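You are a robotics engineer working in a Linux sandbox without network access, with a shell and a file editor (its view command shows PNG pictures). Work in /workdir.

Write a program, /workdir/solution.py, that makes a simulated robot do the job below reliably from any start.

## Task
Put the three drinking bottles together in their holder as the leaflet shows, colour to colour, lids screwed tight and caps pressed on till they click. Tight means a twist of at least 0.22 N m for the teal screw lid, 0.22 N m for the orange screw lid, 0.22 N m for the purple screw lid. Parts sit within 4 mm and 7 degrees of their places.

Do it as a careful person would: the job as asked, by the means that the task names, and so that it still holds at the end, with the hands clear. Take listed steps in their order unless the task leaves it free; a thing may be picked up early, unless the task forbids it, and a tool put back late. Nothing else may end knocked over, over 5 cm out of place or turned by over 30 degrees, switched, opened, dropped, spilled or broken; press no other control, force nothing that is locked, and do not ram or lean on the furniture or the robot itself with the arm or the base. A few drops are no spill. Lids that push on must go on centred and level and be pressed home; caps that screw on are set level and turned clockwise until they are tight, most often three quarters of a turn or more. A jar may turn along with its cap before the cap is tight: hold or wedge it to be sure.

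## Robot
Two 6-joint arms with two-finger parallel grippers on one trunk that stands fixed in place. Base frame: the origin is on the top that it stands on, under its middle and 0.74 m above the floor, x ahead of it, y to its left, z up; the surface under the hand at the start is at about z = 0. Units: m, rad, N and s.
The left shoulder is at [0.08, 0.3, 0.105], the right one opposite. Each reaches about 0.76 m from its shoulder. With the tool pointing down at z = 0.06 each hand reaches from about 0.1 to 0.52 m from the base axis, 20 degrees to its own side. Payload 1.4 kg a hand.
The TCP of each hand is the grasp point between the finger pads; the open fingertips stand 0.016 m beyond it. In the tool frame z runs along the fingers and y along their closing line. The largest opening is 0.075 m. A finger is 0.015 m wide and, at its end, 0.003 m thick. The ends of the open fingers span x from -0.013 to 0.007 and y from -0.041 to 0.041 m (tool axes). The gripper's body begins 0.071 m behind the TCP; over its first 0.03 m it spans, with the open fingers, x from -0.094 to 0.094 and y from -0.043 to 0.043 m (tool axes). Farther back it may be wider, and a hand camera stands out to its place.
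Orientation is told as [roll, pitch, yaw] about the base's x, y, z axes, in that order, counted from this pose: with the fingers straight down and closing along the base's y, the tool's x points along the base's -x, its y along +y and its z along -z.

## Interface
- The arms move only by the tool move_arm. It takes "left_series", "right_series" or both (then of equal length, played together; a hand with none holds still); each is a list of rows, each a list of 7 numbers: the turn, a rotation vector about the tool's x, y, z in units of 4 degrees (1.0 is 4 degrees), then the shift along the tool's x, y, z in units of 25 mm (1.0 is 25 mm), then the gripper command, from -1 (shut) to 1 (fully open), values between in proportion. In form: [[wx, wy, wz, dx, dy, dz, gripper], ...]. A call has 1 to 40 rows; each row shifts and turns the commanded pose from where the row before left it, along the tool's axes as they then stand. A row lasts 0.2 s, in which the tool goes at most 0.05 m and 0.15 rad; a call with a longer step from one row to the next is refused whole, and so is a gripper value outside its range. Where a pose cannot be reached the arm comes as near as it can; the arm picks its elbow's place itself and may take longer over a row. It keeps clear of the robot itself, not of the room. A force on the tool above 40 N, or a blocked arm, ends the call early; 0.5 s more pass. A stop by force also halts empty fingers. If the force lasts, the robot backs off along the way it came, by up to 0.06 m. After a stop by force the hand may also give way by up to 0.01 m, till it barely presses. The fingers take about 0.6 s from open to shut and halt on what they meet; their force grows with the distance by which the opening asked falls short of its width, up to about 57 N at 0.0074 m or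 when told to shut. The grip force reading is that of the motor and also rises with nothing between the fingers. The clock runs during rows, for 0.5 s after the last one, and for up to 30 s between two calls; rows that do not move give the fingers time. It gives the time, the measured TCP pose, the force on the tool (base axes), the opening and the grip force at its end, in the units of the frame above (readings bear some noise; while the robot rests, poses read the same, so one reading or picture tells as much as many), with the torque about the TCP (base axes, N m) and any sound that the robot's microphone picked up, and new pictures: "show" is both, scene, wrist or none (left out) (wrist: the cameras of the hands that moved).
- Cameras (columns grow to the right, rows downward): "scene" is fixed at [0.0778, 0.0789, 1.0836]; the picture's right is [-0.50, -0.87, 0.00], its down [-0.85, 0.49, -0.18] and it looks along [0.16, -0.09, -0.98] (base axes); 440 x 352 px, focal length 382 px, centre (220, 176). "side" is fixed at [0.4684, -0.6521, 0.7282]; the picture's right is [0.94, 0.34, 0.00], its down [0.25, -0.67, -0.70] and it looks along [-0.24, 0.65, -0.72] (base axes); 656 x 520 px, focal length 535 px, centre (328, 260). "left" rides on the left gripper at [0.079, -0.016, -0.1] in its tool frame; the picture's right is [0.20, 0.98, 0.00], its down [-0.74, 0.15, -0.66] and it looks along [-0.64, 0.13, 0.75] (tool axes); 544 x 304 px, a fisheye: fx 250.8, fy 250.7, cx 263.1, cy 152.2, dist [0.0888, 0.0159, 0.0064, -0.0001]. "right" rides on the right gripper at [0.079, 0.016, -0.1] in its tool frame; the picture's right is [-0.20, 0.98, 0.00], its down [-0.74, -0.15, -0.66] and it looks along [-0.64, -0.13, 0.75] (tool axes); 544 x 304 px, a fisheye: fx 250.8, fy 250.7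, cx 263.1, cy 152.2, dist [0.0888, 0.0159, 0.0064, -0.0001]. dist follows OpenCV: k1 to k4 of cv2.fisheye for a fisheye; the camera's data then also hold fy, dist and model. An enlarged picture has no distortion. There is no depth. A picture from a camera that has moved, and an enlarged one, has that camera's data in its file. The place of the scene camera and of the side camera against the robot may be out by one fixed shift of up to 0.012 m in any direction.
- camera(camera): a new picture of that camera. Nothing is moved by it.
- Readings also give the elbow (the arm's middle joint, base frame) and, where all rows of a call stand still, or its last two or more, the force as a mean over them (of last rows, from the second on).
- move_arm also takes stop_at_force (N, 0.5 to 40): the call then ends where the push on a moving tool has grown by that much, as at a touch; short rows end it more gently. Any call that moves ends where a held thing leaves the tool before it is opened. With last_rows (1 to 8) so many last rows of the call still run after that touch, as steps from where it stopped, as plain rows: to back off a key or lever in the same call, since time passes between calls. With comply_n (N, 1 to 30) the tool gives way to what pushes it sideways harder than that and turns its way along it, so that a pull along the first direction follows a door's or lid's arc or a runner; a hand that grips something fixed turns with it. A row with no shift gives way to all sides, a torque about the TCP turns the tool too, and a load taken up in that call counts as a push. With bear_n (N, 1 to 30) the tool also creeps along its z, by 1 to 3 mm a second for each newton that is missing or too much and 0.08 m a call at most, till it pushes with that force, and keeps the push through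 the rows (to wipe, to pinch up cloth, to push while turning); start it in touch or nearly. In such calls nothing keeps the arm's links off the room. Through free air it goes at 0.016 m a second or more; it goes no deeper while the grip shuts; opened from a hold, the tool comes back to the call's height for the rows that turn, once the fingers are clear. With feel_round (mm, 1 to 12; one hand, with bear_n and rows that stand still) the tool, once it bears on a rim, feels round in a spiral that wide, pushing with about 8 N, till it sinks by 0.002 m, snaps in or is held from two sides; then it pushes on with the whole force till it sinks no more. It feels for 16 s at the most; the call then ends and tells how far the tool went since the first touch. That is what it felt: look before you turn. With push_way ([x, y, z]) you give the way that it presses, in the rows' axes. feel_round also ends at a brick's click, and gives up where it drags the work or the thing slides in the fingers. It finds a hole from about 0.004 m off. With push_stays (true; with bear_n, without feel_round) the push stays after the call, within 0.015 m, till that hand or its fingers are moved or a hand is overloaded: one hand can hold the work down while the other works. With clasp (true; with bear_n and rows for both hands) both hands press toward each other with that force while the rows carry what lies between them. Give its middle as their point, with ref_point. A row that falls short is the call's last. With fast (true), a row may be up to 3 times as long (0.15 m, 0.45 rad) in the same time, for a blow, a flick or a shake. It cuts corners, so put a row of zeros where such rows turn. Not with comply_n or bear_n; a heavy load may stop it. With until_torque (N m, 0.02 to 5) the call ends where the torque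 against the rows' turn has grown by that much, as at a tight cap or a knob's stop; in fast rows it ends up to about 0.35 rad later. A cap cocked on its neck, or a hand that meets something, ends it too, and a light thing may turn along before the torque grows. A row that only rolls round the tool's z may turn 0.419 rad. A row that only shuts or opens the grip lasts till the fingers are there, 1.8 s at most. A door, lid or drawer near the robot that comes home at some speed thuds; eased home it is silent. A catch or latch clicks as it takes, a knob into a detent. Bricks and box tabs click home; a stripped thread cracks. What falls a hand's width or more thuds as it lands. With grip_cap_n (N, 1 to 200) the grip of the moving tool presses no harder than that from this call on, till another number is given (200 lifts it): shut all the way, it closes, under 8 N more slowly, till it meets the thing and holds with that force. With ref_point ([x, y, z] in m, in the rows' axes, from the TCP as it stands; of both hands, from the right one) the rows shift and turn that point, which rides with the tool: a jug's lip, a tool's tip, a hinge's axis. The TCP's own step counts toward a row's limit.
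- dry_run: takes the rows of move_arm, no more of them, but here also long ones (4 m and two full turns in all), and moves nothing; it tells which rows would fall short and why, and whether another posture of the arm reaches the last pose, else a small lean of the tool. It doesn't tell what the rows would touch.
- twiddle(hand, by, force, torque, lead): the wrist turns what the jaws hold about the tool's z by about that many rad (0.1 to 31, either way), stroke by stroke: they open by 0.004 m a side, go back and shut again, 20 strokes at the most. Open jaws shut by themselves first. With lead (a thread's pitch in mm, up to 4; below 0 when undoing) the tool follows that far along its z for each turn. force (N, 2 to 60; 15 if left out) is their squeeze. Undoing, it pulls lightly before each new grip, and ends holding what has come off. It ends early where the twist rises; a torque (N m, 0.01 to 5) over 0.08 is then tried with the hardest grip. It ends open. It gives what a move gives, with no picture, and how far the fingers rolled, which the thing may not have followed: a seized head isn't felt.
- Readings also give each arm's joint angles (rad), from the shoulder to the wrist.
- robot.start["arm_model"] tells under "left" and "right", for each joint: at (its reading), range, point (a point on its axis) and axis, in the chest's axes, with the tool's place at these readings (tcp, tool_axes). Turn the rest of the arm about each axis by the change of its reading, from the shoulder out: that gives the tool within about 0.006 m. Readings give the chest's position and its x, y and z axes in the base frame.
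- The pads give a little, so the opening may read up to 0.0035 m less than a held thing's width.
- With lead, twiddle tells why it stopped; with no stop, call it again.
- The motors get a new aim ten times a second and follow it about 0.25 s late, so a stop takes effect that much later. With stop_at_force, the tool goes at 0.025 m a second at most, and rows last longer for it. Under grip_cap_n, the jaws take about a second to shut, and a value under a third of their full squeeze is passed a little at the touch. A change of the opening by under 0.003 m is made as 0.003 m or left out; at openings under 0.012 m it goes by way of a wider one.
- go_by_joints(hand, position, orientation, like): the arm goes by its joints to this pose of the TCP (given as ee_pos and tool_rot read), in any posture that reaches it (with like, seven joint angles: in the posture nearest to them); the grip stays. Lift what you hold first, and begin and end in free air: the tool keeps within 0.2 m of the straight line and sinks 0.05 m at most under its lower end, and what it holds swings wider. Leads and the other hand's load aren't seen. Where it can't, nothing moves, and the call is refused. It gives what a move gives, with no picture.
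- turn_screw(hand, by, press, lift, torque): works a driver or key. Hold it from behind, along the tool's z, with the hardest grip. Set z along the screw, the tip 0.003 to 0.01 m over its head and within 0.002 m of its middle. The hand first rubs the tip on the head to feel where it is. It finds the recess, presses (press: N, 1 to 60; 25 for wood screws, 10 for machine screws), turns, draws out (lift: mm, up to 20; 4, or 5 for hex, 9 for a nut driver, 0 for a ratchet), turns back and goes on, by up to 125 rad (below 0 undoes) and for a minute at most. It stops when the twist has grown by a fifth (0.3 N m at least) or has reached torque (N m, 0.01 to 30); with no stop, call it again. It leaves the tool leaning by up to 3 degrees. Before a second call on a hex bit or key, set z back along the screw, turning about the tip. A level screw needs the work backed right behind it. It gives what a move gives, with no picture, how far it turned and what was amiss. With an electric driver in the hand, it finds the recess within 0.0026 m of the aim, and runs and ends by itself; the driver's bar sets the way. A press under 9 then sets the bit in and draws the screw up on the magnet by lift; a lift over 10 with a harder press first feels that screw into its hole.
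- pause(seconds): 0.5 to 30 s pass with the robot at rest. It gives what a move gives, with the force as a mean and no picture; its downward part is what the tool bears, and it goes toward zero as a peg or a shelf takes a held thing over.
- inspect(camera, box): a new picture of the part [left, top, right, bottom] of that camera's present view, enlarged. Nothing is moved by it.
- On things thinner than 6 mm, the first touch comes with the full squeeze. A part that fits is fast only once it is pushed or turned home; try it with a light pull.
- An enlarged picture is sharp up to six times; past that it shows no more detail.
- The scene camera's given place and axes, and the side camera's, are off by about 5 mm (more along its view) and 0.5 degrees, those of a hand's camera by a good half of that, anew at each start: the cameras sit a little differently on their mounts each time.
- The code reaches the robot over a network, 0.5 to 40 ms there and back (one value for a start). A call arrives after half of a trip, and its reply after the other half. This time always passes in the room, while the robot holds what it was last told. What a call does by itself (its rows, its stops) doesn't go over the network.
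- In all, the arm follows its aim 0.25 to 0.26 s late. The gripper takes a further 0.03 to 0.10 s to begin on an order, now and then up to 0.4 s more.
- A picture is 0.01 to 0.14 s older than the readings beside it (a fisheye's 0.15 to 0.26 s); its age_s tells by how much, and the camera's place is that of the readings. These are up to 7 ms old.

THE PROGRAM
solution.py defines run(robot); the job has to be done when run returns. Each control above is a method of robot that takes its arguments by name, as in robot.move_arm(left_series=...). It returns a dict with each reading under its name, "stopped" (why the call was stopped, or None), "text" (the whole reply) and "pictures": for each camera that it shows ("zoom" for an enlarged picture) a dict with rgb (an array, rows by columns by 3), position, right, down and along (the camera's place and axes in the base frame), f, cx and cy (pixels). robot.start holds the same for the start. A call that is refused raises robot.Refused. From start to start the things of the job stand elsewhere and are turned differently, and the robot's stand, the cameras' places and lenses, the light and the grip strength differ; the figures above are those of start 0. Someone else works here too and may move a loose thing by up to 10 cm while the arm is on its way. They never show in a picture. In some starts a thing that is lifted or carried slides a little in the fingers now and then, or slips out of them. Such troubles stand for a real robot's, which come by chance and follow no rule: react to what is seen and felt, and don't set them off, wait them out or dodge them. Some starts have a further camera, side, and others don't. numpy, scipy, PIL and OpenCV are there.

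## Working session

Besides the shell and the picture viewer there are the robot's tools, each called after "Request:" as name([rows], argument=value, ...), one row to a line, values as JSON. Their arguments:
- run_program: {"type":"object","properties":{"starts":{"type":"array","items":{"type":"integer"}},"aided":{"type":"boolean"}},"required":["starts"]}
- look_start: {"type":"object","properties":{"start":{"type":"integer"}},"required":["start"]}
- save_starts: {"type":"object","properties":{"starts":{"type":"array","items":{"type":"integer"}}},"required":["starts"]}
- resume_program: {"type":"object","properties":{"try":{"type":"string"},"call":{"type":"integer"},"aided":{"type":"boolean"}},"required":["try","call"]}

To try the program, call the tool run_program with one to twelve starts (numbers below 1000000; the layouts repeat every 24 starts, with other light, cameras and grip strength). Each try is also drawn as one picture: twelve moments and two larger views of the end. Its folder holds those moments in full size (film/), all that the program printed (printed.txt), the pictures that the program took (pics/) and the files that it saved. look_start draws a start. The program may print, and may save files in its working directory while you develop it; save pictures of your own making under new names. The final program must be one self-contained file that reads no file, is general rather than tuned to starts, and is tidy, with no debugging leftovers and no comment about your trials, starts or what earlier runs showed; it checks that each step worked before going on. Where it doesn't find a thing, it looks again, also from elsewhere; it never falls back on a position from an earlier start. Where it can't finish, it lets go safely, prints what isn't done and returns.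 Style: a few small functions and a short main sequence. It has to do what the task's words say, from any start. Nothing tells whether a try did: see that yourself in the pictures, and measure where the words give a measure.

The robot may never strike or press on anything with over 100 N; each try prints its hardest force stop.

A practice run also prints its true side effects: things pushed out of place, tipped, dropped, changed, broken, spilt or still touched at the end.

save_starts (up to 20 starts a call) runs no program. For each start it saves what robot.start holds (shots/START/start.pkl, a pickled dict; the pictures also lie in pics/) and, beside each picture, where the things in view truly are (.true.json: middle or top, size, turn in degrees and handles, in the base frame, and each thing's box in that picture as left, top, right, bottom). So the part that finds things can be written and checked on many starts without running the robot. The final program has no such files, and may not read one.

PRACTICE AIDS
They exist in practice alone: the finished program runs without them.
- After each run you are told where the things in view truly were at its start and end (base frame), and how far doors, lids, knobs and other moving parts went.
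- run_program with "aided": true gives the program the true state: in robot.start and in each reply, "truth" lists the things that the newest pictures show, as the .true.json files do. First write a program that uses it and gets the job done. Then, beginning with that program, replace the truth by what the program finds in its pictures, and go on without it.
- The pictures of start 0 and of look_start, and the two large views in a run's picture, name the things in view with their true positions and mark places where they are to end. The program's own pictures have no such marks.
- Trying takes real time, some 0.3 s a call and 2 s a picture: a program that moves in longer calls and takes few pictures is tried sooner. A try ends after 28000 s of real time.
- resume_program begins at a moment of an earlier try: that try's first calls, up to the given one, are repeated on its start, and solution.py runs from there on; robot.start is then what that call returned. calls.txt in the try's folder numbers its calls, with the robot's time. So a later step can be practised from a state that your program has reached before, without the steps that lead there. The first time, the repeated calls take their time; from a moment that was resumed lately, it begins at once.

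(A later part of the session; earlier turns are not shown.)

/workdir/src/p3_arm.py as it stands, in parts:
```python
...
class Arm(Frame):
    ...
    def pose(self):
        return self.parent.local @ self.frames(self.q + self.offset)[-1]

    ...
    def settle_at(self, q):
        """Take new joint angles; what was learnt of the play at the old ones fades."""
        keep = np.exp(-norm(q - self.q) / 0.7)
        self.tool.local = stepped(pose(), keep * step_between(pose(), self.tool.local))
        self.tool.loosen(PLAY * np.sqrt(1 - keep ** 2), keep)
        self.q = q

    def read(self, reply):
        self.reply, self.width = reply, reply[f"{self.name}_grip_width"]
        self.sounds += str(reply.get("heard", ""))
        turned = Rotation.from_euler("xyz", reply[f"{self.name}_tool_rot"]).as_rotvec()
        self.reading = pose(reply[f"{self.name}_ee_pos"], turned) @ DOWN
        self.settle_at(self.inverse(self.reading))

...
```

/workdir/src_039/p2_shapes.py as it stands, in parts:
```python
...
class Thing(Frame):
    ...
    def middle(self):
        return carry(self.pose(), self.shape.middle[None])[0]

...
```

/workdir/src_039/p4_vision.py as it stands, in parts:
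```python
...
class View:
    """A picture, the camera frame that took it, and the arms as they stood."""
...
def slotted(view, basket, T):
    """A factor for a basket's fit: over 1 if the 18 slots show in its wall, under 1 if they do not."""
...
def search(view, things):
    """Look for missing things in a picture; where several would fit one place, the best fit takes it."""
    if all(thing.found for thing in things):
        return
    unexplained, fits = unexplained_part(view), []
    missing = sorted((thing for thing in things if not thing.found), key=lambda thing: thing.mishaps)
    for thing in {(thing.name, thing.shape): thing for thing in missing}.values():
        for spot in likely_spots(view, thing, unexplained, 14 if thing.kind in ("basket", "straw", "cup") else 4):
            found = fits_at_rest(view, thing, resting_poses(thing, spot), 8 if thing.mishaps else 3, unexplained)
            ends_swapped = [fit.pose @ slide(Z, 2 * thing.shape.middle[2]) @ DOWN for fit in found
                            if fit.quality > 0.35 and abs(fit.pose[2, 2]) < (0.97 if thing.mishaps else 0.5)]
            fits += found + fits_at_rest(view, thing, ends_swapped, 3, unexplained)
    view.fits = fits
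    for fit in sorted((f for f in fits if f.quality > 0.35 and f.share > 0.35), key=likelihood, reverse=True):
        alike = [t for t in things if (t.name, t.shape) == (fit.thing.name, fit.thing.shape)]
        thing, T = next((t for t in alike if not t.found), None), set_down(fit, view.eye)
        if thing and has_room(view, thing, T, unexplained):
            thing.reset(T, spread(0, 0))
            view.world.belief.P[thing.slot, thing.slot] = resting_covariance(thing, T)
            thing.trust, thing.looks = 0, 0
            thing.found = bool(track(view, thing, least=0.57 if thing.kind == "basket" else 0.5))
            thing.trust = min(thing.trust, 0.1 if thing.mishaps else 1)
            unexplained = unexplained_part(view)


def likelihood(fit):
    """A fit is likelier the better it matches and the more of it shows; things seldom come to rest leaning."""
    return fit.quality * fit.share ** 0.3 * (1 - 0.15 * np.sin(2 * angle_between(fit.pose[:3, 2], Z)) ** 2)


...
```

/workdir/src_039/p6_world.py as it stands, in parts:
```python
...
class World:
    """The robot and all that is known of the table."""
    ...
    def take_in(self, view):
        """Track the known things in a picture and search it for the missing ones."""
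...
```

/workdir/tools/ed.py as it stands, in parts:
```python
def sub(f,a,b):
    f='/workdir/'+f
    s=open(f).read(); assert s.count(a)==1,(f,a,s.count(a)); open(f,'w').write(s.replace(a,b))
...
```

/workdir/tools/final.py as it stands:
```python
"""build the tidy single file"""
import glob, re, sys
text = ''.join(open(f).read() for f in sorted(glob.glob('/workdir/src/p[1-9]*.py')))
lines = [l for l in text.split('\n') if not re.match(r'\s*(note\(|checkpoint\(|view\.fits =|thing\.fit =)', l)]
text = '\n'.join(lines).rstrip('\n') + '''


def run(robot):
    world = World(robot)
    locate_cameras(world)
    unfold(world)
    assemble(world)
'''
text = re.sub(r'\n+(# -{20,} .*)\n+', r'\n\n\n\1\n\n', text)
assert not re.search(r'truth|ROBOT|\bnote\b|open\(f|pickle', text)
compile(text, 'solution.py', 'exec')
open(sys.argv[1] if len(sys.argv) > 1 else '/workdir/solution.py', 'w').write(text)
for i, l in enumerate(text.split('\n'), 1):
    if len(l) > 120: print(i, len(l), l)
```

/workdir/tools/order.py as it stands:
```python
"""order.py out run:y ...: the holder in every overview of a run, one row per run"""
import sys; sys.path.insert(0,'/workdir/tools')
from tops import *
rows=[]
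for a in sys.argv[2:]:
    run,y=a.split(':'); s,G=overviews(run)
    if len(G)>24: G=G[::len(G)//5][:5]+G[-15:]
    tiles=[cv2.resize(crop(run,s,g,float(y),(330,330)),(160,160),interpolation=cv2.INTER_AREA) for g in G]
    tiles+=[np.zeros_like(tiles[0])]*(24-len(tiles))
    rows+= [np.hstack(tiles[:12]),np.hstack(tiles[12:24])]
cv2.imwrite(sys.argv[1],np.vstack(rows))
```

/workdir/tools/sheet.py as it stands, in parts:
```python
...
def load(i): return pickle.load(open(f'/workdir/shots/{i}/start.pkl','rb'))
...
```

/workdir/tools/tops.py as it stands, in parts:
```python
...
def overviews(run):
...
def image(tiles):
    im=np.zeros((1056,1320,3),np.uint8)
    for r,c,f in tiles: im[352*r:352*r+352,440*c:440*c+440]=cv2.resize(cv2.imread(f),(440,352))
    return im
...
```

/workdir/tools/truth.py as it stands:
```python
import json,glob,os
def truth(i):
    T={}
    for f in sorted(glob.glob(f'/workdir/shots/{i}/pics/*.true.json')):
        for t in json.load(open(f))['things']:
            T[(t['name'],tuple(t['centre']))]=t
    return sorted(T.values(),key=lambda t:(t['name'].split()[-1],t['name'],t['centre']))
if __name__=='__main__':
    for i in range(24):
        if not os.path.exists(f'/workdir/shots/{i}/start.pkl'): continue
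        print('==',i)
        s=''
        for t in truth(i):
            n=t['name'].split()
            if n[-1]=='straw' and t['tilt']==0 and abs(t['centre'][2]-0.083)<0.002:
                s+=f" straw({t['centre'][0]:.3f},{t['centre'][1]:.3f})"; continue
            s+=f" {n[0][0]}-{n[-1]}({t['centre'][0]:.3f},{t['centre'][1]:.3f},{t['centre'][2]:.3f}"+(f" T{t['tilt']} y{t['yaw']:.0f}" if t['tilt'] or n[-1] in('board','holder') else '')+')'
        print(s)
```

```bash
cd /workdir; export OMP_NUM_THREADS=1; cat > dev/x17.py <<'EOF'
"""first overview of tidy runs: which baskets are found, and how the true and false fits score"""
exec(open('/workdir/dev/load.py').read())
from tops import overviews, image
class R(_R): pass
for run in sys.argv[1:]:
    start=run.split('start')[1]
    ROBOT=R(); ROBOT.start=pickle.load(open(f'/workdir/shots/{start}/start.pkl','rb')); ROBOT.log=[0]
    true=[np.array(t['centre']) for c in ('scene','side','left') if os.path.exists(f'/workdir/shots/{start}/pics/000_{c}.true.json')
          for t in json.load(open(f'/workdir/shots/{start}/pics/000_{c}.true.json'))['things'] if 'basket' in t['name']]
    s,G=overviews(run)
    w=World(ROBOT)
    for a in w.arms: a.settle_at(a.parked)
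    v=View(w,{'rgb':image(G[0][1])[...,::-1].copy(),**{k:3*s[k] for k in ('f','cx','cy')}},w.scene,pose())
    w.take_in(v)
    out=[]
    for t in w.parts['basket']:
        if t.found:
            d=min(norm((t.middle()-c)[:2]) for c in true)
            out.append(f"{'FALSE' if d>0.03 else 'ok'} q{t.fit.quality:.2f} e{t.fit.edges:.2f} p{t.fit.painted:.2f} s{slotted(v,t,t.pose()):.2f} z{t.pose()[2,2]:.1f}")
        else: out.append('-')
    print(run,' | '.join(out),' missing',[t.name for t in w.needed if not t.found and t.kind!='basket'],'cups',sum(t.found for t in w.things if t.kind=='cup'),flush=True)
EOF
A=$(ls runs | grep -E '^039'); B=$(ls runs | grep -E '^036'); (time QUIET=1 python dev/x17.py $A > /tmp/a.txt 2>&1) 2>&1 | grep real & QUIET=1 python dev/x17.py $B > /tmp/b.txt 2>&1; wait; cat /tmp/a.txt /tmp/b.txt
```

```text
real	2m32.941s
039_start120 ok q0.91 e0.66 p0.99 s1.37 z1.0 | ok q0.88 e0.62 p1.00 s1.42 z1.0 | ok q0.87 e0.61 p0.95 s1.44 z1.0  missing [] cups 3
039_start121 ok q0.78 e0.59 p1.00 s1.37 z1.0 | ok q0.73 e0.54 p0.97 s1.39 z1.0 | -  missing ['straw'] cups 3
039_start122 ok q0.91 e0.66 p0.80 s1.40 z1.0 | - | -  missing ['holder', 'straw'] cups 2
039_start123 ok q0.90 e0.66 p0.67 s1.37 z1.0 | - | -  missing ['straw', 'teal cap', 'orange cap', 'purple cap'] cups 2
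039_start124 ok q0.98 e0.71 p0.82 s1.41 z1.0 | ok q0.91 e0.65 p0.95 s1.43 z1.0 | ok q0.78 e0.56 p0.89 s1.44 z0.1  missing ['orange lid'] cups 3
039_start125 ok q1.04 e0.76 p0.80 s1.39 z1.0 | ok q0.67 e0.57 p0.61 s1.21 z1.0 | -  missing ['straw', 'teal cap', 'orange cap', 'purple cap'] cups 1
039_start126 ok q1.01 e0.73 p0.78 s1.41 z1.0 | ok q0.98 e0.73 p0.95 s1.37 z1.0 | ok q0.87 e0.62 p0.97 s1.43 z1.0  missing [] cups 2
039_start127 - | - | -  missing [] cups 0
039_start128 ok q0.88 e0.63 p1.00 s1.44 z1.0 | ok q0.81 e0.58 p1.00 s1.43 z1.0 | ok q0.74 e0.52 p1.00 s1.45 z0.2  missing [] cups 3
039_start129 ok q1.04 e0.75 p0.71 s1.41 z1.0 | - | -  missing [] cups 3
039_start130 ok q0.88 e0.64 p0.98 s1.42 z1.0 | ok q0.70 e0.69 p0.92 s1.06 z1.0 | ok q0.59 e0.71 p1.00 s0.85 z1.0  missing [] cups 3
039_start131 ok q0.81 e0.61 p1.00 s1.38 z1.0 | ok q0.59 e0.72 p1.00 s0.85 z1.0 | FALSE q0.57 e0.70 p0.23 s0.85 z1.0  missing [] cups 1
036_start46 ok q0.98 e0.70 p0.88 s1.41 z1.0 | ok q0.94 e0.68 p0.99 s1.42 z1.0 | ok q0.73 e0.67 p0.64 s1.10 z1.0  missing ['straw'] cups 2
036_start75 ok q1.06 e0.77 p0.85 s1.40 z1.0 | ok q0.90 e0.65 p0.84 s1.41 z1.0 | ok q0.80 e0.58 p0.84 s1.41 z1.0  missing ['orange lid', 'straw'] cups 2
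036_start76 ok q1.03 e0.73 p0.90 s1.42 z1.0 | ok q0.93 e0.65 p1.00 s1.45 z1.0 | ok q0.89 e0.63 p0.96 s1.44 z0.1  missing [] cups 3
036_start77 ok q1.00 e0.73 p0.93 s1.40 z1.0 | ok q0.77 e0.66 p0.77 s1.19 z1.0 | -  missing ['teal cap', 'orange cap', 'purple cap'] cups 1
036_start78 ok q1.04 e0.75 p0.96 s1.42 z1.0 | ok q0.95 e0.68 p0.79 s1.42 z1.0 | ok q0.87 e0.62 p0.95 s1.44 z1.0  missing [] cups 3
036_start81 ok q1.09 e0.77 p0.73 s1.44 z1.0 | ok q0.95 e0.68 p1.00 s1.44 z1.0 | ok q0.87 e0.62 p1.00 s1.45 z1.0  missing [] cups 3
036_start84 ok q0.96 e0.69 p0.94 s1.41 z1.0 | ok q0.92 e0.66 p0.95 s1.42 z1.0 | ok q0.78 e0.57 p1.00 s1.42 z1.0  missing [] cups 3
036_start87 ok q0.92 e0.65 p0.97 s1.44 z1.0 | ok q0.87 e0.62 p1.00 s1.43 z1.0 | ok q0.86 e0.61 p1.00 s1.43 z0.1  missing [] cups 3
036_start88 ok q0.91 e0.64 p0.98 s1.46 z0.1 | ok q0.85 e0.61 p1.00 s1.42 z1.0 | -  missing [] cups 3
036_start89 ok q0.93 e0.66 p0.95 s1.42 z1.0 | ok q0.93 e0.69 p0.94 s1.34 z1.0 | -  missing ['straw'] cups 2
036_start92 ok q0.96 e0.70 p0.96 s1.38 z1.0 | ok q0.90 e0.65 p1.00 s1.42 z1.0 | ok q0.68 e0.62 p0.72 s1.14 z1.0  missing ['teal cap'] cups 3
036_start95 ok q0.94 e0.69 p0.96 s1.39 z1.0 | ok q0.88 e0.63 p1.00 s1.45 z1.0 | ok q0.67 e0.65 p0.65 s1.05 z1.0  missing [] cups 2
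```

```bash
cd /workdir; cmp solution.py final_039.py && echo "solution = final_039"; diff -r src src_039 && echo "src = src_039"; grep -n "slotted" -A1 src/p4_vision.py; pgrep -af python | head
```

```text
solution = final_039
src = src_039
160:            self.quality = self.edges * len(gaps) / (len(gaps) + 5) * slotted(view, thing, self.pose)
161-
--
163:def slotted(view, basket, T):
164-    """A factor for a basket's fit: over 1 if the 18 slots show in its wall, under 1 if they do not."""
```

```bash
cd /workdir; export OMP_NUM_THREADS=1; PYTHONPATH=tools python - <<'EOF'
from ed import *
sub('src/p4_vision.py', '''    for fit in sorted((f for f in fits if f.quality > 0.35 and f.share > 0.35), key=likelihood, reverse=True):''',
'''    for fit in sorted(filter(plausible, fits), key=likelihood, reverse=True):''')
sub('src/p4_vision.py', '''def likelihood(fit):''', '''def plausible(fit):
    """Whether a fit may count as a find. A cup has much the rim of a basket, so that must show its white or slots."""
    matches = fit.quality > 0.35 and fit.share > 0.35
    return matches and (fit.thing.kind != "basket" or fit.painted > 0.5 or fit.quality > fit.edges)


def likelihood(fit):''')
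EOF
(QUIET=1 python dev/x17.py 039_start131 039_start130 039_start125 039_start121 036_start95 > /tmp/a2.txt 2>&1 &) ; QUIET=1 python dev/x17.py 036_start46 036_start77 036_start92 039_start124 039_start127 > /tmp/b2.txt 2>&1; sleep 8; cat /tmp/a2.txt /tmp/b2.txt; python tools/final.py /tmp/final.py; python tools/unused.py /tmp/final.py; diff final_039.py /tmp/final.py
```

```text
039_start131 ok q0.81 e0.61 p1.00 s1.37 z1.0 | ok q0.59 e0.72 p1.00 s0.85 z1.0 | -  missing [] cups 2
039_start130 ok q0.88 e0.64 p0.98 s1.42 z1.0 | ok q0.70 e0.69 p0.92 s1.06 z1.0 | ok q0.59 e0.71 p1.00 s0.85 z1.0  missing [] cups 3
039_start125 ok q1.04 e0.76 p0.80 s1.39 z1.0 | ok q0.67 e0.57 p0.61 s1.21 z1.0 | -  missing ['straw', 'teal cap', 'orange cap', 'purple cap'] cups 1
039_start121 ok q0.78 e0.59 p1.00 s1.37 z1.0 | ok q0.73 e0.54 p0.97 s1.39 z1.0 | -  missing ['straw'] cups 3
036_start95 ok q0.94 e0.69 p0.96 s1.39 z1.0 | ok q0.88 e0.63 p1.00 s1.45 z1.0 | ok q0.67 e0.65 p0.65 s1.05 z1.0  missing [] cups 2
036_start46 ok q0.98 e0.70 p0.88 s1.41 z1.0 | ok q0.94 e0.68 p0.99 s1.42 z1.0 | ok q0.73 e0.67 p0.64 s1.10 z1.0  missing ['straw'] cups 2
036_start77 ok q1.00 e0.73 p0.93 s1.40 z1.0 | ok q0.77 e0.66 p0.77 s1.19 z1.0 | -  missing ['teal cap', 'orange cap', 'purple cap'] cups 1
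036_start92 ok q0.96 e0.70 p0.96 s1.38 z1.0 | ok q0.90 e0.65 p1.00 s1.42 z1.0 | ok q0.68 e0.62 p0.72 s1.14 z1.0  missing ['teal cap'] cups 3
039_start124 ok q0.98 e0.71 p0.82 s1.41 z1.0 | ok q0.91 e0.65 p0.95 s1.43 z1.0 | ok q0.78 e0.56 p0.89 s1.44 z0.1  missing ['orange lid'] cups 3
039_start127 - | - | -  missing [] cups 0
unused ['_']
undefined set()
995c995
<     for fit in sorted((f for f in fits if f.quality > 0.35 and f.share > 0.35), key=likelihood, reverse=True):
---
>     for fit in sorted(filter(plausible, fits), key=likelihood, reverse=True):
1004a1005,1010
> 
> 
> def plausible(fit):
>     """Whether a fit may count as a find. A cup has much the rim of a basket, so that must show its white or slots."""
>     matches = fit.quality > 0.35 and fit.share > 0.35
>     return matches and (fit.thing.kind != "basket" or fit.painted > 0.5 or fit.quality > fit.edges)
```

```bash
cd /workdir; rm -rf src_040; cp -r src src_040; python tools/final.py; cp solution.py final_040.py; cmp solution.py /tmp/final.py && python -c "import ast;ast.parse(open('solution.py').read());print('ok')"; grep -n -E "note\(|checkpoint|truth|open\(|pickle" solution.py
```

```text
ok
401:    def is_open(self):
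1874:            if any(place.is_open() for place in places):
1875:                attempt(world, advance, kind, [place for place in places if place.is_open()])
```

Request:
run_program(starts=[132,133,134,135,136,137,138,139,140,141])

```text
start 132: the program ran to its end; ended at 1171 s after 973 calls; force stops 0; side effects: none; picture: runs/042_start132/film.png
truly, at the start (base frame, m): teal drinking bottle middle [0.428, 0.198, 0.065], turned -90.0 degrees; white fruit basket middle [0.175, 0.176, 0.037], turned 90.0 degrees; white straw middle [0.472, -0.308, 0.083], turned -91.0 degrees; orange drinking bottle middle [0.483, 0.124, 0.065], turned 86.0 degrees; white fruit basket middle [0.262, 0.285, 0.045], turned 81.0 degrees; white straw middle [0.47, -0.384, 0.083], turned -91.0 degrees; purple drinking bottle middle [0.381, 0.297, 0.065], turned 81.0 degrees; white fruit basket middle [0.505, 0.276, 0.045], turned 22.0 degrees; white straw middle [0.469, -0.46, 0.083], turned -91.0 degrees; teal screw lid middle [0.484, -0.255, 0.023], turned -99.0 degrees; teal dust cap middle [0.292, -0.457, 0.026], turned -91.0 degrees; orange screw lid middle [0.327, -0.3, 0.026], turned 8.0 degrees; orange dust cap middle [0.149, -0.44, 0.018], turned 71.0 degrees; purple screw lid middle [0.362, -0.386, 0.026], turned 4.0 degrees; purple dust cap middle [0.232, -0.361, 0.024], turned -122.0 degrees; grey bottle board middle [0.368, 0.198, 0.025], turned -90.0 degrees
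truly, at the end (base frame, m): teal drinking bottle middle [0.35, -0.006, 0.065], turned 97.0 degrees; white fruit basket middle [0.35, -0.178, 0.097], turned -160.0 degrees; white straw middle [0.351, -0.006, 0.093], turned -27.0 degrees; orange drinking bottle middle [0.35, -0.092, 0.065], turned -88.0 degrees; white fruit basket middle [0.35, -0.006, 0.097], turned -89.0 degrees; white straw middle [0.35, -0.092, 0.093], turned -42.0 degrees; purple drinking bottle middle [0.35, -0.177, 0.065], turned 180.0 degrees; white fruit basket middle [0.351, -0.092, 0.097], turned -176.0 degrees; white straw middle [0.351, -0.177, 0.093], turned -50.0 degrees; teal screw lid middle [0.35, -0.006, 0.128], turned 101.0 degrees; teal dust cap middle [0.35, -0.006, 0.158], turned -11.0 degrees; orange screw lid middle [0.35, -0.092, 0.128], turned -107.0 degrees; orange dust cap middle [0.35, -0.092, 0.158], turned -158.0 degrees; purple screw lid middle [0.35, -0.177, 0.128], turned -163.0 degrees; purple dust cap middle [0.35, -0.177, 0.158], turned -9.0 degrees; grey straw board middle [0.378, -0.383, 0.027], turned -91.0 degrees
Trouble: the purple lid or a thing beside it does not show where it was.
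All three bottles are put together.

start 133: the program ran to its end; ended at 1271 s after 1015 calls; force stops 0; side effects: none; picture: runs/042_start133/film.png
truly, at the start (base frame, m): teal drinking bottle middle [0.419, 0.403, 0.065], turned -89.0 degrees; white fruit basket middle [0.234, 0.358, 0.045], turned 118.0 degrees; white straw middle [0.461, -0.111, 0.083], turned -87.0 degrees; orange drinking bottle middle [0.452, 0.291, 0.065], turned 18.0 degrees; white fruit basket middle [0.23, 0.439, 0.045], turned -88.0 degrees; white straw middle [0.465, -0.187, 0.083], turned -87.0 degrees; purple drinking bottle middle [0.584, 0.405, 0.029], turned -98.0 degrees; white fruit basket middle [0.227, 0.266, 0.037], turned 67.0 degrees; white straw middle [0.468, -0.263, 0.083], turned -87.0 degrees; teal screw lid middle [0.381, -0.267, 0.026], turned -87.0 degrees; teal dust cap middle [0.298, -0.123, 0.026], turned -155.0 degrees; orange screw lid middle [0.397, -0.107, 0.026], turned 26.0 degrees; orange dust cap middle [0.248, -0.281, 0.026], turned -157.0 degrees; purple screw lid middle [0.378, -0.191, 0.026], turned -87.0 degrees; purple dust cap middle [0.156, -0.107, 0.018], turned 174.0 degrees; grey straw board middle [0.373, -0.191, 0.027], turned -87.0 degrees
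truly, at the end (base frame, m): teal drinking bottle middle [0.351, 0.194, 0.065], turned -2.0 degrees; white fruit basket middle [0.35, 0.109, 0.097], turned 178.0 degrees; orange drinking bottle middle [0.35, 0.109, 0.065], turned 119.0 degrees; white fruit basket middle [0.351, 0.023, 0.097], turned 21.0 degrees; white straw middle [0.351, 0.109, 0.093], turned -24.0 degrees; purple drinking bottle middle [0.35, 0.023, 0.065], turned 96.0 degrees; white fruit basket middle [0.351, 0.194, 0.097], turned -179.0 degrees; white straw middle [0.351, 0.193, 0.093], turned -77.0 degrees; teal screw lid middle [0.351, 0.194, 0.128], turned 104.0 degrees; teal dust cap middle [0.351, 0.194, 0.158], turned -107.0 degrees; orange screw lid middle [0.35, 0.109, 0.128], turned 147.0 degrees; orange dust cap middle [0.35, 0.109, 0.158], turned -64.0 degrees; purple screw lid middle [0.35, 0.023, 0.128], turned 139.0 degrees; purple dust cap middle [0.35, 0.023, 0.158], turned -155.0 degrees; yellow tube middle [0.085, -0.602, 0.004]; yellow tube plug middle [0.197, -0.562, 0.008], turned -90.0 degrees
All three bottles are put together.

start 134: the program ran to its end; ended at 1396 s after 1066 calls; force stops 0; side effects: none; picture: runs/042_start134/film.png
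truly, at the start (base frame, m): teal drinking bottle middle [0.428, 0.398, 0.065], turned -90.0 degrees; white fruit basket middle [0.182, 0.509, 0.037], turned -168.0 degrees; white straw middle [0.46, -0.106, 0.083], turned -90.0 degrees; orange drinking bottle middle [0.501, 0.507, 0.065], turned -3.0 degrees; white fruit basket middle [0.247, 0.388, 0.045], turned -77.0 degrees; white straw middle [0.46, -0.182, 0.083], turned -90.0 degrees; purple drinking bottle middle [0.463, 0.587, 0.028], turned -105.0 degrees; white fruit basket middle [0.436, 0.301, 0.045], turned -56.0 degrees; white straw middle [0.461, -0.258, 0.083], turned -90.0 degrees; teal screw lid middle [0.375, -0.307, 0.024], turned 140.0 degrees; teal dust cap middle [0.129, -0.228, 0.018], turned -180.0 degrees; orange screw lid middle [0.373, -0.092, 0.026], turned -118.0 degrees; orange dust cap middle [0.147, -0.14, 0.018], turned 98.0 degrees; purple screw lid middle [0.344, -0.207, 0.026], turned -173.0 degrees; purple dust cap middle [0.272, -0.231, 0.026], turned 94.0 degrees; grey straw board middle [0.368, -0.182, 0.027], turned -90.0 degrees
truly, at the end (base frame, m): teal drinking bottle middle [0.35, 0.194, 0.065], turned 83.0 degrees; white fruit basket middle [0.351, 0.108, 0.097], turned -150.0 degrees; white straw middle [0.351, 0.108, 0.093], turned -71.0 degrees; orange drinking bottle middle [0.351, 0.108, 0.065], turned 54.0 degrees; white fruit basket middle [0.35, 0.194, 0.097], turned 57.0 degrees; white straw middle [0.35, 0.193, 0.093], turned -42.0 degrees; purple drinking bottle middle [0.349, 0.023, 0.065], turned -105.0 degrees; white fruit basket middle [0.349, 0.023, 0.097], turned 89.0 degrees; teal screw lid middle [0.35, 0.194, 0.128], turned 50.0 degrees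; teal dust cap middle [0.35, 0.194, 0.158], turned 169.0 degrees; orange screw lid middle [0.351, 0.108, 0.128], turned 27.0 degrees; orange dust cap middle [0.351, 0.108, 0.158], turned -180.0 degrees; purple screw lid middle [0.349, 0.023, 0.128], turned 40.0 degrees; purple dust cap middle [0.349, 0.023, 0.158], turned 142.0 degrees; yellow tube plug middle [0.197, -0.562, 0.008], turned -90.0 degrees; yellow tube middle [0.085, -0.602, 0.004]
Trouble: the purple bottle slipped out of the fingers.
All three bottles are put together.

start 135: the program ran to its end; ended at 1277 s after 1055 calls; force stops 0; side effects: none; picture: runs/042_start135/film.png
truly, at the start (base frame, m): teal drinking bottle middle [0.48, 0.113, 0.065], turned -79.0 degrees; white fruit basket middle [0.294, 0.371, 0.037], turned 97.0 degrees; white straw middle [0.464, -0.289, 0.083], turned -86.0 degrees; orange drinking bottle middle [0.39, 0.102, 0.065], turned 172.0 degrees; white fruit basket middle [0.162, 0.184, 0.037], turned 111.0 degrees; white straw middle [0.469, -0.365, 0.083], turned -86.0 degrees; purple drinking bottle middle [0.452, 0.303, 0.065], turned -2.0 degrees; white fruit basket middle [0.582, 0.215, 0.021], turned -90.0 degrees; white straw middle [0.474, -0.441, 0.083], turned -86.0 degrees; teal screw lid middle [0.388, -0.446, 0.026], turned -86.0 degrees; teal dust cap middle [0.147, -0.319, 0.018], turned 171.0 degrees; orange screw lid middle [0.377, -0.295, 0.026], turned -86.0 degrees; orange dust cap middle [0.29, -0.306, 0.026], turned 153.0 degrees; purple screw lid middle [0.359, -0.378, 0.026], turned 99.0 degrees; purple dust cap middle [0.233, -0.394, 0.024], turned -3.0 degrees; grey bottle board middle [0.373, 0.21,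 0.025], turned -88.0 degrees
truly, at the end (base frame, m): teal drinking bottle middle [0.35, -0.007, 0.065], turned 95.0 degrees; white fruit basket middle [0.35, -0.092, 0.097], turned -138.0 degrees; white straw middle [0.35, -0.008, 0.093], turned -75.0 degrees; orange drinking bottle middle [0.35, -0.092, 0.065], turned 12.0 degrees; white fruit basket middle [0.351, -0.007, 0.097], turned -129.0 degrees; white straw middle [0.35, -0.092, 0.093], turned 8.0 degrees; purple drinking bottle middle [0.35, -0.178, 0.065], turned 67.0 degrees; white fruit basket middle [0.35, -0.178, 0.097], turned -11.0 degrees; white straw middle [0.351, -0.178, 0.093], turned -8.0 degrees; teal screw lid middle [0.35, -0.007, 0.128], turned 170.0 degrees; teal dust cap middle [0.35, -0.007, 0.158], turned 6.0 degrees; orange screw lid middle [0.35, -0.092, 0.128], turned 147.0 degrees; orange dust cap middle [0.35, -0.092, 0.158], turned -168.0 degrees; purple screw lid middle [0.35, -0.178, 0.128], turned -64.0 degrees; purple dust cap middle [0.35, -0.178, 0.158], turned 93.0 degrees; grey straw board middle [0.375, -0.369, 0.027], turned -86.0 degrees
Trouble: the orange cap or a thing beside it does not show where it was.
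All three bottles are put together.

start 136: the program ran to its end; ended at 1525 s after 1156 calls; force stops 0; side effects: none; picture: runs/042_start136/film.png
truly, at the start (base frame, m): teal drinking bottle middle [0.382, 0.502, 0.065], turned 2.0 degrees; white fruit basket middle [0.169, 0.456, 0.037], turned 72.0 degrees; white straw middle [0.47, 0.01, 0.083], turned -88.0 degrees; orange drinking bottle middle [0.483, 0.401, 0.065], turned -23.0 degrees; white fruit basket middle [0.189, 0.611, 0.037], turned 82.0 degrees; white straw middle [0.473, -0.066, 0.083], turned -88.0 degrees; purple drinking bottle middle [0.401, 0.69, 0.029], turned -4.0 degrees; white fruit basket middle [0.595, 0.542, 0.021], turned -93.0 degrees; white straw middle [0.475, -0.142, 0.083], turned -88.0 degrees; teal screw lid middle [0.405, -0.175, 0.026], turned -78.0 degrees; teal dust cap middle [0.173, -0.044, 0.018], turned -60.0 degrees; orange screw lid middle [0.407, 0.014, 0.026], turned 174.0 degrees; orange dust cap middle [0.113, -0.141, 0.018], turned 24.0 degrees; purple screw lid middle [0.386, -0.069, 0.026], turned -88.0 degrees; purple dust cap middle [0.27, -0.094, 0.026], turned -68.0 degrees; grey bottle board middle [0.368, 0.498, 0.025], turned -90.0 degrees
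truly, at the end (base frame, m): teal drinking bottle middle [0.35, 0.295, 0.065], turned -123.0 degrees; white fruit basket middle [0.35, 0.122, 0.097], turned 172.0 degrees; white straw middle [0.35, 0.123, 0.093], turned -91.0 degrees; orange drinking bottle middle [0.351, 0.208, 0.065], turned 81.0 degrees; white fruit basket middle [0.351, 0.295, 0.097], turned -105.0 degrees; white straw middle [0.351, 0.208, 0.093], turned -62.0 degrees; purple drinking bottle middle [0.349, 0.123, 0.065], turned 164.0 degrees; white fruit basket middle [0.351, 0.207, 0.097], turned -9.0 degrees; white straw middle [0.351, 0.294, 0.093], turned -46.0 degrees; teal screw lid middle [0.35, 0.295, 0.128], turned 155.0 degrees; teal dust cap middle [0.35, 0.295, 0.158], turned 0.0 degrees; orange screw lid middle [0.351, 0.208, 0.128], turned -76.0 degrees; orange dust cap middle [0.351, 0.208, 0.158], turned 162.0 degrees; purple screw lid middle [0.349, 0.123, 0.128], turned 132.0 degrees; purple dust cap middle [0.349, 0.123, 0.158], turned -57.0 degrees; yellow tube middle [0.085, -0.502, 0.004]
Trouble: the teal bottle slipped out of the fingers.
All three bottles are put together.

start 137: the program ran to its end; ended at 1188 s after 978 calls; force stops 0; side effects: none; picture: runs/042_start137/film.png
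truly, at the start (base frame, m): teal drinking bottle middle [0.369, 0.267, 0.065], turned -74.0 degrees; white fruit basket middle [0.254, 0.208, 0.045], turned -101.0 degrees; white straw middle [0.46, -0.303, 0.083], turned -90.0 degrees; orange drinking bottle middle [0.469, 0.104, 0.065], turned -4.0 degrees; white fruit basket middle [0.249, 0.277, 0.045], turned 74.0 degrees; white straw middle [0.46, -0.379, 0.083], turned -90.0 degrees; purple drinking bottle middle [0.455, 0.288, 0.065], turned -5.0 degrees; white fruit basket middle [0.309, 0.115, 0.045], turned -92.0 degrees; white straw middle [0.46, -0.455, 0.083], turned -90.0 degrees; teal screw lid middle [0.342, -0.475, 0.026], turned -71.0 degrees; teal dust cap middle [0.204, -0.32, 0.018], turned 107.0 degrees; orange screw lid middle [0.518, -0.452, 0.024], turned -18.0 degrees; orange dust cap middle [0.212, -0.455, 0.022], turned -106.0 degrees; purple screw lid middle [0.373, -0.379, 0.026], turned -90.0 degrees; purple dust cap middle [0.236, -0.389, 0.026], turned -124.0 degrees; grey bottle board middle [0.373, 0.189, 0.025], turned -92.0 degrees
truly, at the end (base frame, m): teal drinking bottle middle [0.35, -0.005, 0.065], turned 76.0 degrees; white fruit basket middle [0.35, -0.092, 0.097], turned 49.0 degrees; white straw middle [0.35, -0.006, 0.093], turned -49.0 degrees; orange drinking bottle middle [0.35, -0.092, 0.065], turned 162.0 degrees; white fruit basket middle [0.35, -0.178, 0.097], turned -122.0 degrees; white straw middle [0.35, -0.178, 0.093], turned -56.0 degrees; purple drinking bottle middle [0.35, -0.178, 0.065], turned 151.0 degrees; white fruit basket middle [0.35, -0.005, 0.097], turned 88.0 degrees; white straw middle [0.35, -0.092, 0.093], turned -34.0 degrees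; teal screw lid middle [0.35, -0.005, 0.128], turned -178.0 degrees; teal dust cap middle [0.35, -0.005, 0.158], turned 96.0 degrees; orange screw lid middle [0.35, -0.092, 0.128], turned -138.0 degrees; orange dust cap middle [0.35, -0.092, 0.158], turned 8.0 degrees; purple screw lid middle [0.35, -0.178, 0.128], turned 155.0 degrees; purple dust cap middle [0.35, -0.178, 0.158], turned -45.0 degrees; grey straw board middle [0.368, -0.379, 0.027], turned -90.0 degrees
All three bottles are put together.

start 138: the program ran to its end; ended at 1245 s after 1023 calls; force stops 0; side effects: none; picture: runs/042_start138/film.png
truly, at the start (base frame, m): teal drinking bottle middle [0.395, 0.379, 0.065], turned -8.0 degrees; white fruit basket middle [0.27, 0.528, 0.037], turned -36.0 degrees; white straw middle [0.459, -0.152, 0.083], turned -90.0 degrees; orange drinking bottle middle [0.484, 0.25, 0.065], turned -156.0 degrees; white fruit basket middle [0.232, 0.309, 0.045], turned -133.0 degrees; white straw middle [0.461, -0.227, 0.083], turned -89.0 degrees; purple drinking bottle middle [0.404, 0.552, 0.029], turned -171.0 degrees; white fruit basket middle [0.335, 0.236, 0.045], turned 169.0 degrees; white straw middle [0.461, -0.305, 0.083], turned -90.0 degrees; teal screw lid middle [0.353, -0.316, 0.026], turned 112.0 degrees; teal dust cap middle [0.298, -0.241, 0.026], turned -171.0 degrees; orange screw lid middle [0.405, -0.147, 0.026], turned 81.0 degrees; orange dust cap middle [0.231, -0.391, 0.018], turned -15.0 degrees; purple screw lid middle [0.374, -0.229, 0.026], turned -89.0 degrees; purple dust cap middle [0.185, -0.167, 0.018], turned -95.0 degrees; grey bottle board middle [0.368, 0.348, 0.025], turned -90.0 degrees
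truly, at the end (base frame, m): teal drinking bottle middle [0.35, 0.145, 0.065], turned 165.0 degrees; white fruit basket middle [0.35, 0.145, 0.097], turned 98.0 degrees; white straw middle [0.35, -0.027, 0.093], turned -63.0 degrees; orange drinking bottle middle [0.35, 0.059, 0.065], turned 18.0 degrees; white fruit basket middle [0.351, 0.059, 0.097], turned 61.0 degrees; white straw middle [0.351, 0.059, 0.093], turned -77.0 degrees; purple drinking bottle middle [0.349, -0.028, 0.065], turned -24.0 degrees; white fruit basket middle [0.35, -0.028, 0.097], turned -19.0 degrees; teal screw lid middle [0.35, 0.145, 0.128], turned 13.0 degrees; teal dust cap middle [0.35, 0.145, 0.158], turned -137.0 degrees; orange screw lid middle [0.35, 0.059, 0.128], turned -41.0 degrees; orange dust cap middle [0.35, 0.059, 0.158], turned 86.0 degrees; purple screw lid middle [0.35, -0.028, 0.128], turned 150.0 degrees; purple dust cap middle [0.35, -0.028, 0.158], turned -70.0 degrees; yellow tube plug middle [0.197, -0.612, 0.008], turned -90.0 degrees; yellow tube middle [0.085, -0.652, 0.004]
All three bottles are put together.

start 139: the program ran to its end; ended at 1364 s after 1064 calls; force stops 0; side effects: none; picture: runs/042_start139/film.png
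truly, at the start (base frame, m): teal drinking bottle middle [0.378, 0.398, 0.065], turned -90.0 degrees; white fruit basket middle [0.237, 0.56, 0.037], turned 169.0 degrees; white straw middle [0.41, -0.106, 0.083], turned -90.0 degrees; orange drinking bottle middle [0.336, 0.301, 0.065], turned -106.0 degrees; white fruit basket middle [0.125, 0.42, 0.037], turned 76.0 degrees; white straw middle [0.41, -0.182, 0.083], turned -90.0 degrees; purple drinking bottle middle [0.403, 0.604, 0.029], turned 4.0 degrees; white fruit basket middle [0.52, 0.386, 0.022], turned 51.0 degrees; white straw middle [0.41, -0.258, 0.083], turned -90.0 degrees; teal screw lid middle [0.277, -0.308, 0.024], turned -76.0 degrees; teal dust cap middle [0.217, -0.185, 0.026], turned 153.0 degrees; orange screw lid middle [0.323, -0.106, 0.026], turned -90.0 degrees; orange dust cap middle [0.003, -0.178, 0.018], turned 89.0 degrees; purple screw lid middle [0.323, -0.182, 0.026], turned -90.0 degrees; purple dust cap middle [0.245, -0.121, 0.026], turned -170.0 degrees; grey straw board middle [0.318, -0.182, 0.027], turned -90.0 degrees
truly, at the end (base frame, m): teal drinking bottle middle [0.301, 0.194, 0.065], turned 85.0 degrees; white fruit basket middle [0.3, 0.107, 0.097], turned -76.0 degrees; white straw middle [0.3, 0.108, 0.093], turned -57.0 degrees; orange drinking bottle middle [0.3, 0.107, 0.065], turned 57.0 degrees; white fruit basket middle [0.3, 0.194, 0.097], turned -103.0 degrees; white straw middle [0.3, 0.023, 0.093], turned -56.0 degrees; purple drinking bottle middle [0.299, 0.022, 0.065], turned 139.0 degrees; white fruit basket middle [0.3, 0.023, 0.097], turned -135.0 degrees; white straw middle [0.301, 0.194, 0.093], turned -47.0 degrees; teal screw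 lid middle [0.301, 0.194, 0.128], turned -99.0 degrees; teal dust cap middle [0.301, 0.194, 0.158], turned -158.0 degrees; orange screw lid middle [0.3, 0.107, 0.128], turned 105.0 degrees; orange dust cap middle [0.3, 0.107, 0.158], turned -13.0 degrees; purple screw lid middle [0.299, 0.022, 0.128], turned 136.0 degrees; purple dust cap middle [0.299, 0.022, 0.158], turned -151.0 degrees; yellow tube plug middle [0.147, -0.562, 0.008], turned -90.0 degrees
All three bottles are put together.

start 140: the program ran to its end; ended at 1316 s after 1049 calls; force stops 0; side effects: none; picture: runs/042_start140/film.png
truly, at the start (base frame, m): teal drinking bottle middle [0.367, 0.492, 0.065], turned -77.0 degrees; white fruit basket middle [0.213, 0.504, 0.037], turned 11.0 degrees; white straw middle [0.46, -0.106, 0.083], turned -90.0 degrees; orange drinking bottle middle [0.453, 0.301, 0.065], turned -153.0 degrees; white fruit basket middle [0.241, 0.368, 0.045], turned -62.0 degrees; white straw middle [0.46, -0.182, 0.083], turned -90.0 degrees; purple drinking bottle middle [0.484, 0.505, 0.065], turned 161.0 degrees; white fruit basket middle [0.243, 0.295, 0.045], turned -72.0 degrees; white straw middle [0.459, -0.258, 0.083], turned -89.0 degrees; teal screw lid middle [0.373, -0.258, 0.026], turned -90.0 degrees; teal dust cap middle [0.158, -0.177, 0.018], turned 134.0 degrees; orange screw lid middle [0.395, -0.084, 0.026], turned 148.0 degrees; orange dust cap middle [0.234, -0.3, 0.023], turned -117.0 degrees; purple screw lid middle [0.373, -0.182, 0.026], turned -90.0 degrees; purple dust cap middle [0.221, -0.146, 0.024], turned 123.0 degrees; grey bottle board middle [0.368, 0.398, 0.025], turned -90.0 degrees
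truly, at the end (base frame, m): teal drinking bottle middle [0.351, 0.195, 0.065], turned -9.0 degrees; white fruit basket middle [0.35, 0.023, 0.097], turned 120.0 degrees; white straw middle [0.35, 0.024, 0.093], turned -64.0 degrees; orange drinking bottle middle [0.351, 0.109, 0.065], turned -41.0 degrees; white fruit basket middle [0.351, 0.109, 0.097], turned 5.0 degrees; white straw middle [0.351, 0.195, 0.093], turned -39.0 degrees; purple drinking bottle middle [0.35, 0.023, 0.065], turned -100.0 degrees; white fruit basket middle [0.351, 0.195, 0.097], turned 50.0 degrees; white straw middle [0.351, 0.109, 0.093], turned -47.0 degrees; teal screw lid middle [0.351, 0.195, 0.128], turned 74.0 degrees; teal dust cap middle [0.351, 0.195, 0.158], turned -98.0 degrees; orange screw lid middle [0.351, 0.109, 0.128], turned -34.0 degrees; orange dust cap middle [0.351, 0.109, 0.158], turned -7.0 degrees; purple screw lid middle [0.35, 0.023, 0.128], turned 138.0 degrees; purple dust cap middle [0.35, 0.023, 0.158], turned -169.0 degrees; yellow tube plug middle [0.197, -0.562, 0.008], turned -90.0 degrees
Trouble: the left arm did not get there: stopped in row 13 (left hand): the held thing left the tool; the commanded pose is now the measured one.
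All three bottles are put together.

start 141: the program ran to its end; ended at 1293 s after 1054 calls; force stops 0; side effects: none; picture: runs/042_start141/film.png
truly, at the start (base frame, m): teal drinking bottle middle [0.438, 0.202, 0.065], turned -88.0 degrees; white fruit basket middle [0.267, 0.37, 0.037], turned -154.0 degrees; white straw middle [0.46, -0.306, 0.083], turned -90.0 degrees; orange drinking bottle middle [0.595, 0.191, 0.029], turned 88.0 degrees; white fruit basket middle [0.261, 0.256, 0.045], turned -135.0 degrees; white straw middle [0.46, -0.382, 0.083], turned -90.0 degrees; purple drinking bottle middle [0.494, 0.304, 0.065], turned 84.0 degrees; white fruit basket middle [0.367, 0.11, 0.045], turned -34.0 degrees; white straw middle [0.46, -0.458, 0.083], turned -90.0 degrees; teal screw lid middle [0.367, -0.504, 0.025], turned 20.0 degrees; teal dust cap middle [0.22, -0.433, 0.024], turned 154.0 degrees; orange screw lid middle [0.373, -0.306, 0.026], turned -90.0 degrees; orange dust cap middle [0.155, -0.468, 0.018], turned 26.0 degrees; purple screw lid middle [0.373, -0.382, 0.026], turned -90.0 degrees; purple dust cap middle [0.294, -0.425, 0.026], turned 103.0 degrees; grey bottle board middle [0.378, 0.199, 0.025], turned -88.0 degrees
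truly, at the end (base frame, m): teal drinking bottle middle [0.351, -0.005, 0.065], turned 90.0 degrees; white fruit basket middle [0.35, -0.092, 0.097], turned -65.0 degrees; white straw middle [0.35, -0.178, 0.093], turned -48.0 degrees; orange drinking bottle middle [0.35, -0.092, 0.065], turned -10.0 degrees; white fruit basket middle [0.351, -0.005, 0.097], turned 71.0 degrees; white straw middle [0.35, -0.092, 0.093], turned -41.0 degrees; purple drinking bottle middle [0.349, -0.178, 0.065], turned -115.0 degrees; white fruit basket middle [0.35, -0.178, 0.097], turned 157.0 degrees; white straw middle [0.351, -0.005, 0.093], turned -37.0 degrees; teal screw lid middle [0.351, -0.005, 0.128], turned -36.0 degrees; teal dust cap middle [0.351, -0.005, 0.158], turned -79.0 degrees; orange screw lid middle [0.35, -0.092, 0.128], turned 138.0 degrees; orange dust cap middle [0.35, -0.092, 0.158], turned 142.0 degrees; purple screw lid middle [0.349, -0.178, 0.128], turned 159.0 degrees; purple dust cap middle [0.349, -0.178, 0.158], turned 152.0 degrees; grey straw board middle [0.368, -0.382, 0.027], turned -90.0 degrees
Trouble: the purple lid or a thing beside it does not show where it was.
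All three bottles are put together.
```

```bash
cd /workdir; cmp solution.py final_040.py && cmp solution.py runs/042_start141/solution.py && echo same
python tools/tops.py 042_start133:0.109 042_start134:0.108 042_start138:0.059 > /dev/null
python tools/order.py view/o1.png 042_start132:-0.092 042_start133:0.109 042_start134:0.108 042_start135:-0.092 042_start136:0.208
python tools/order.py view/o2.png 042_start137:-0.092 042_start138:0.059 042_start139:0.107 042_start140:0.109 042_start141:-0.092
```

```text
same
```

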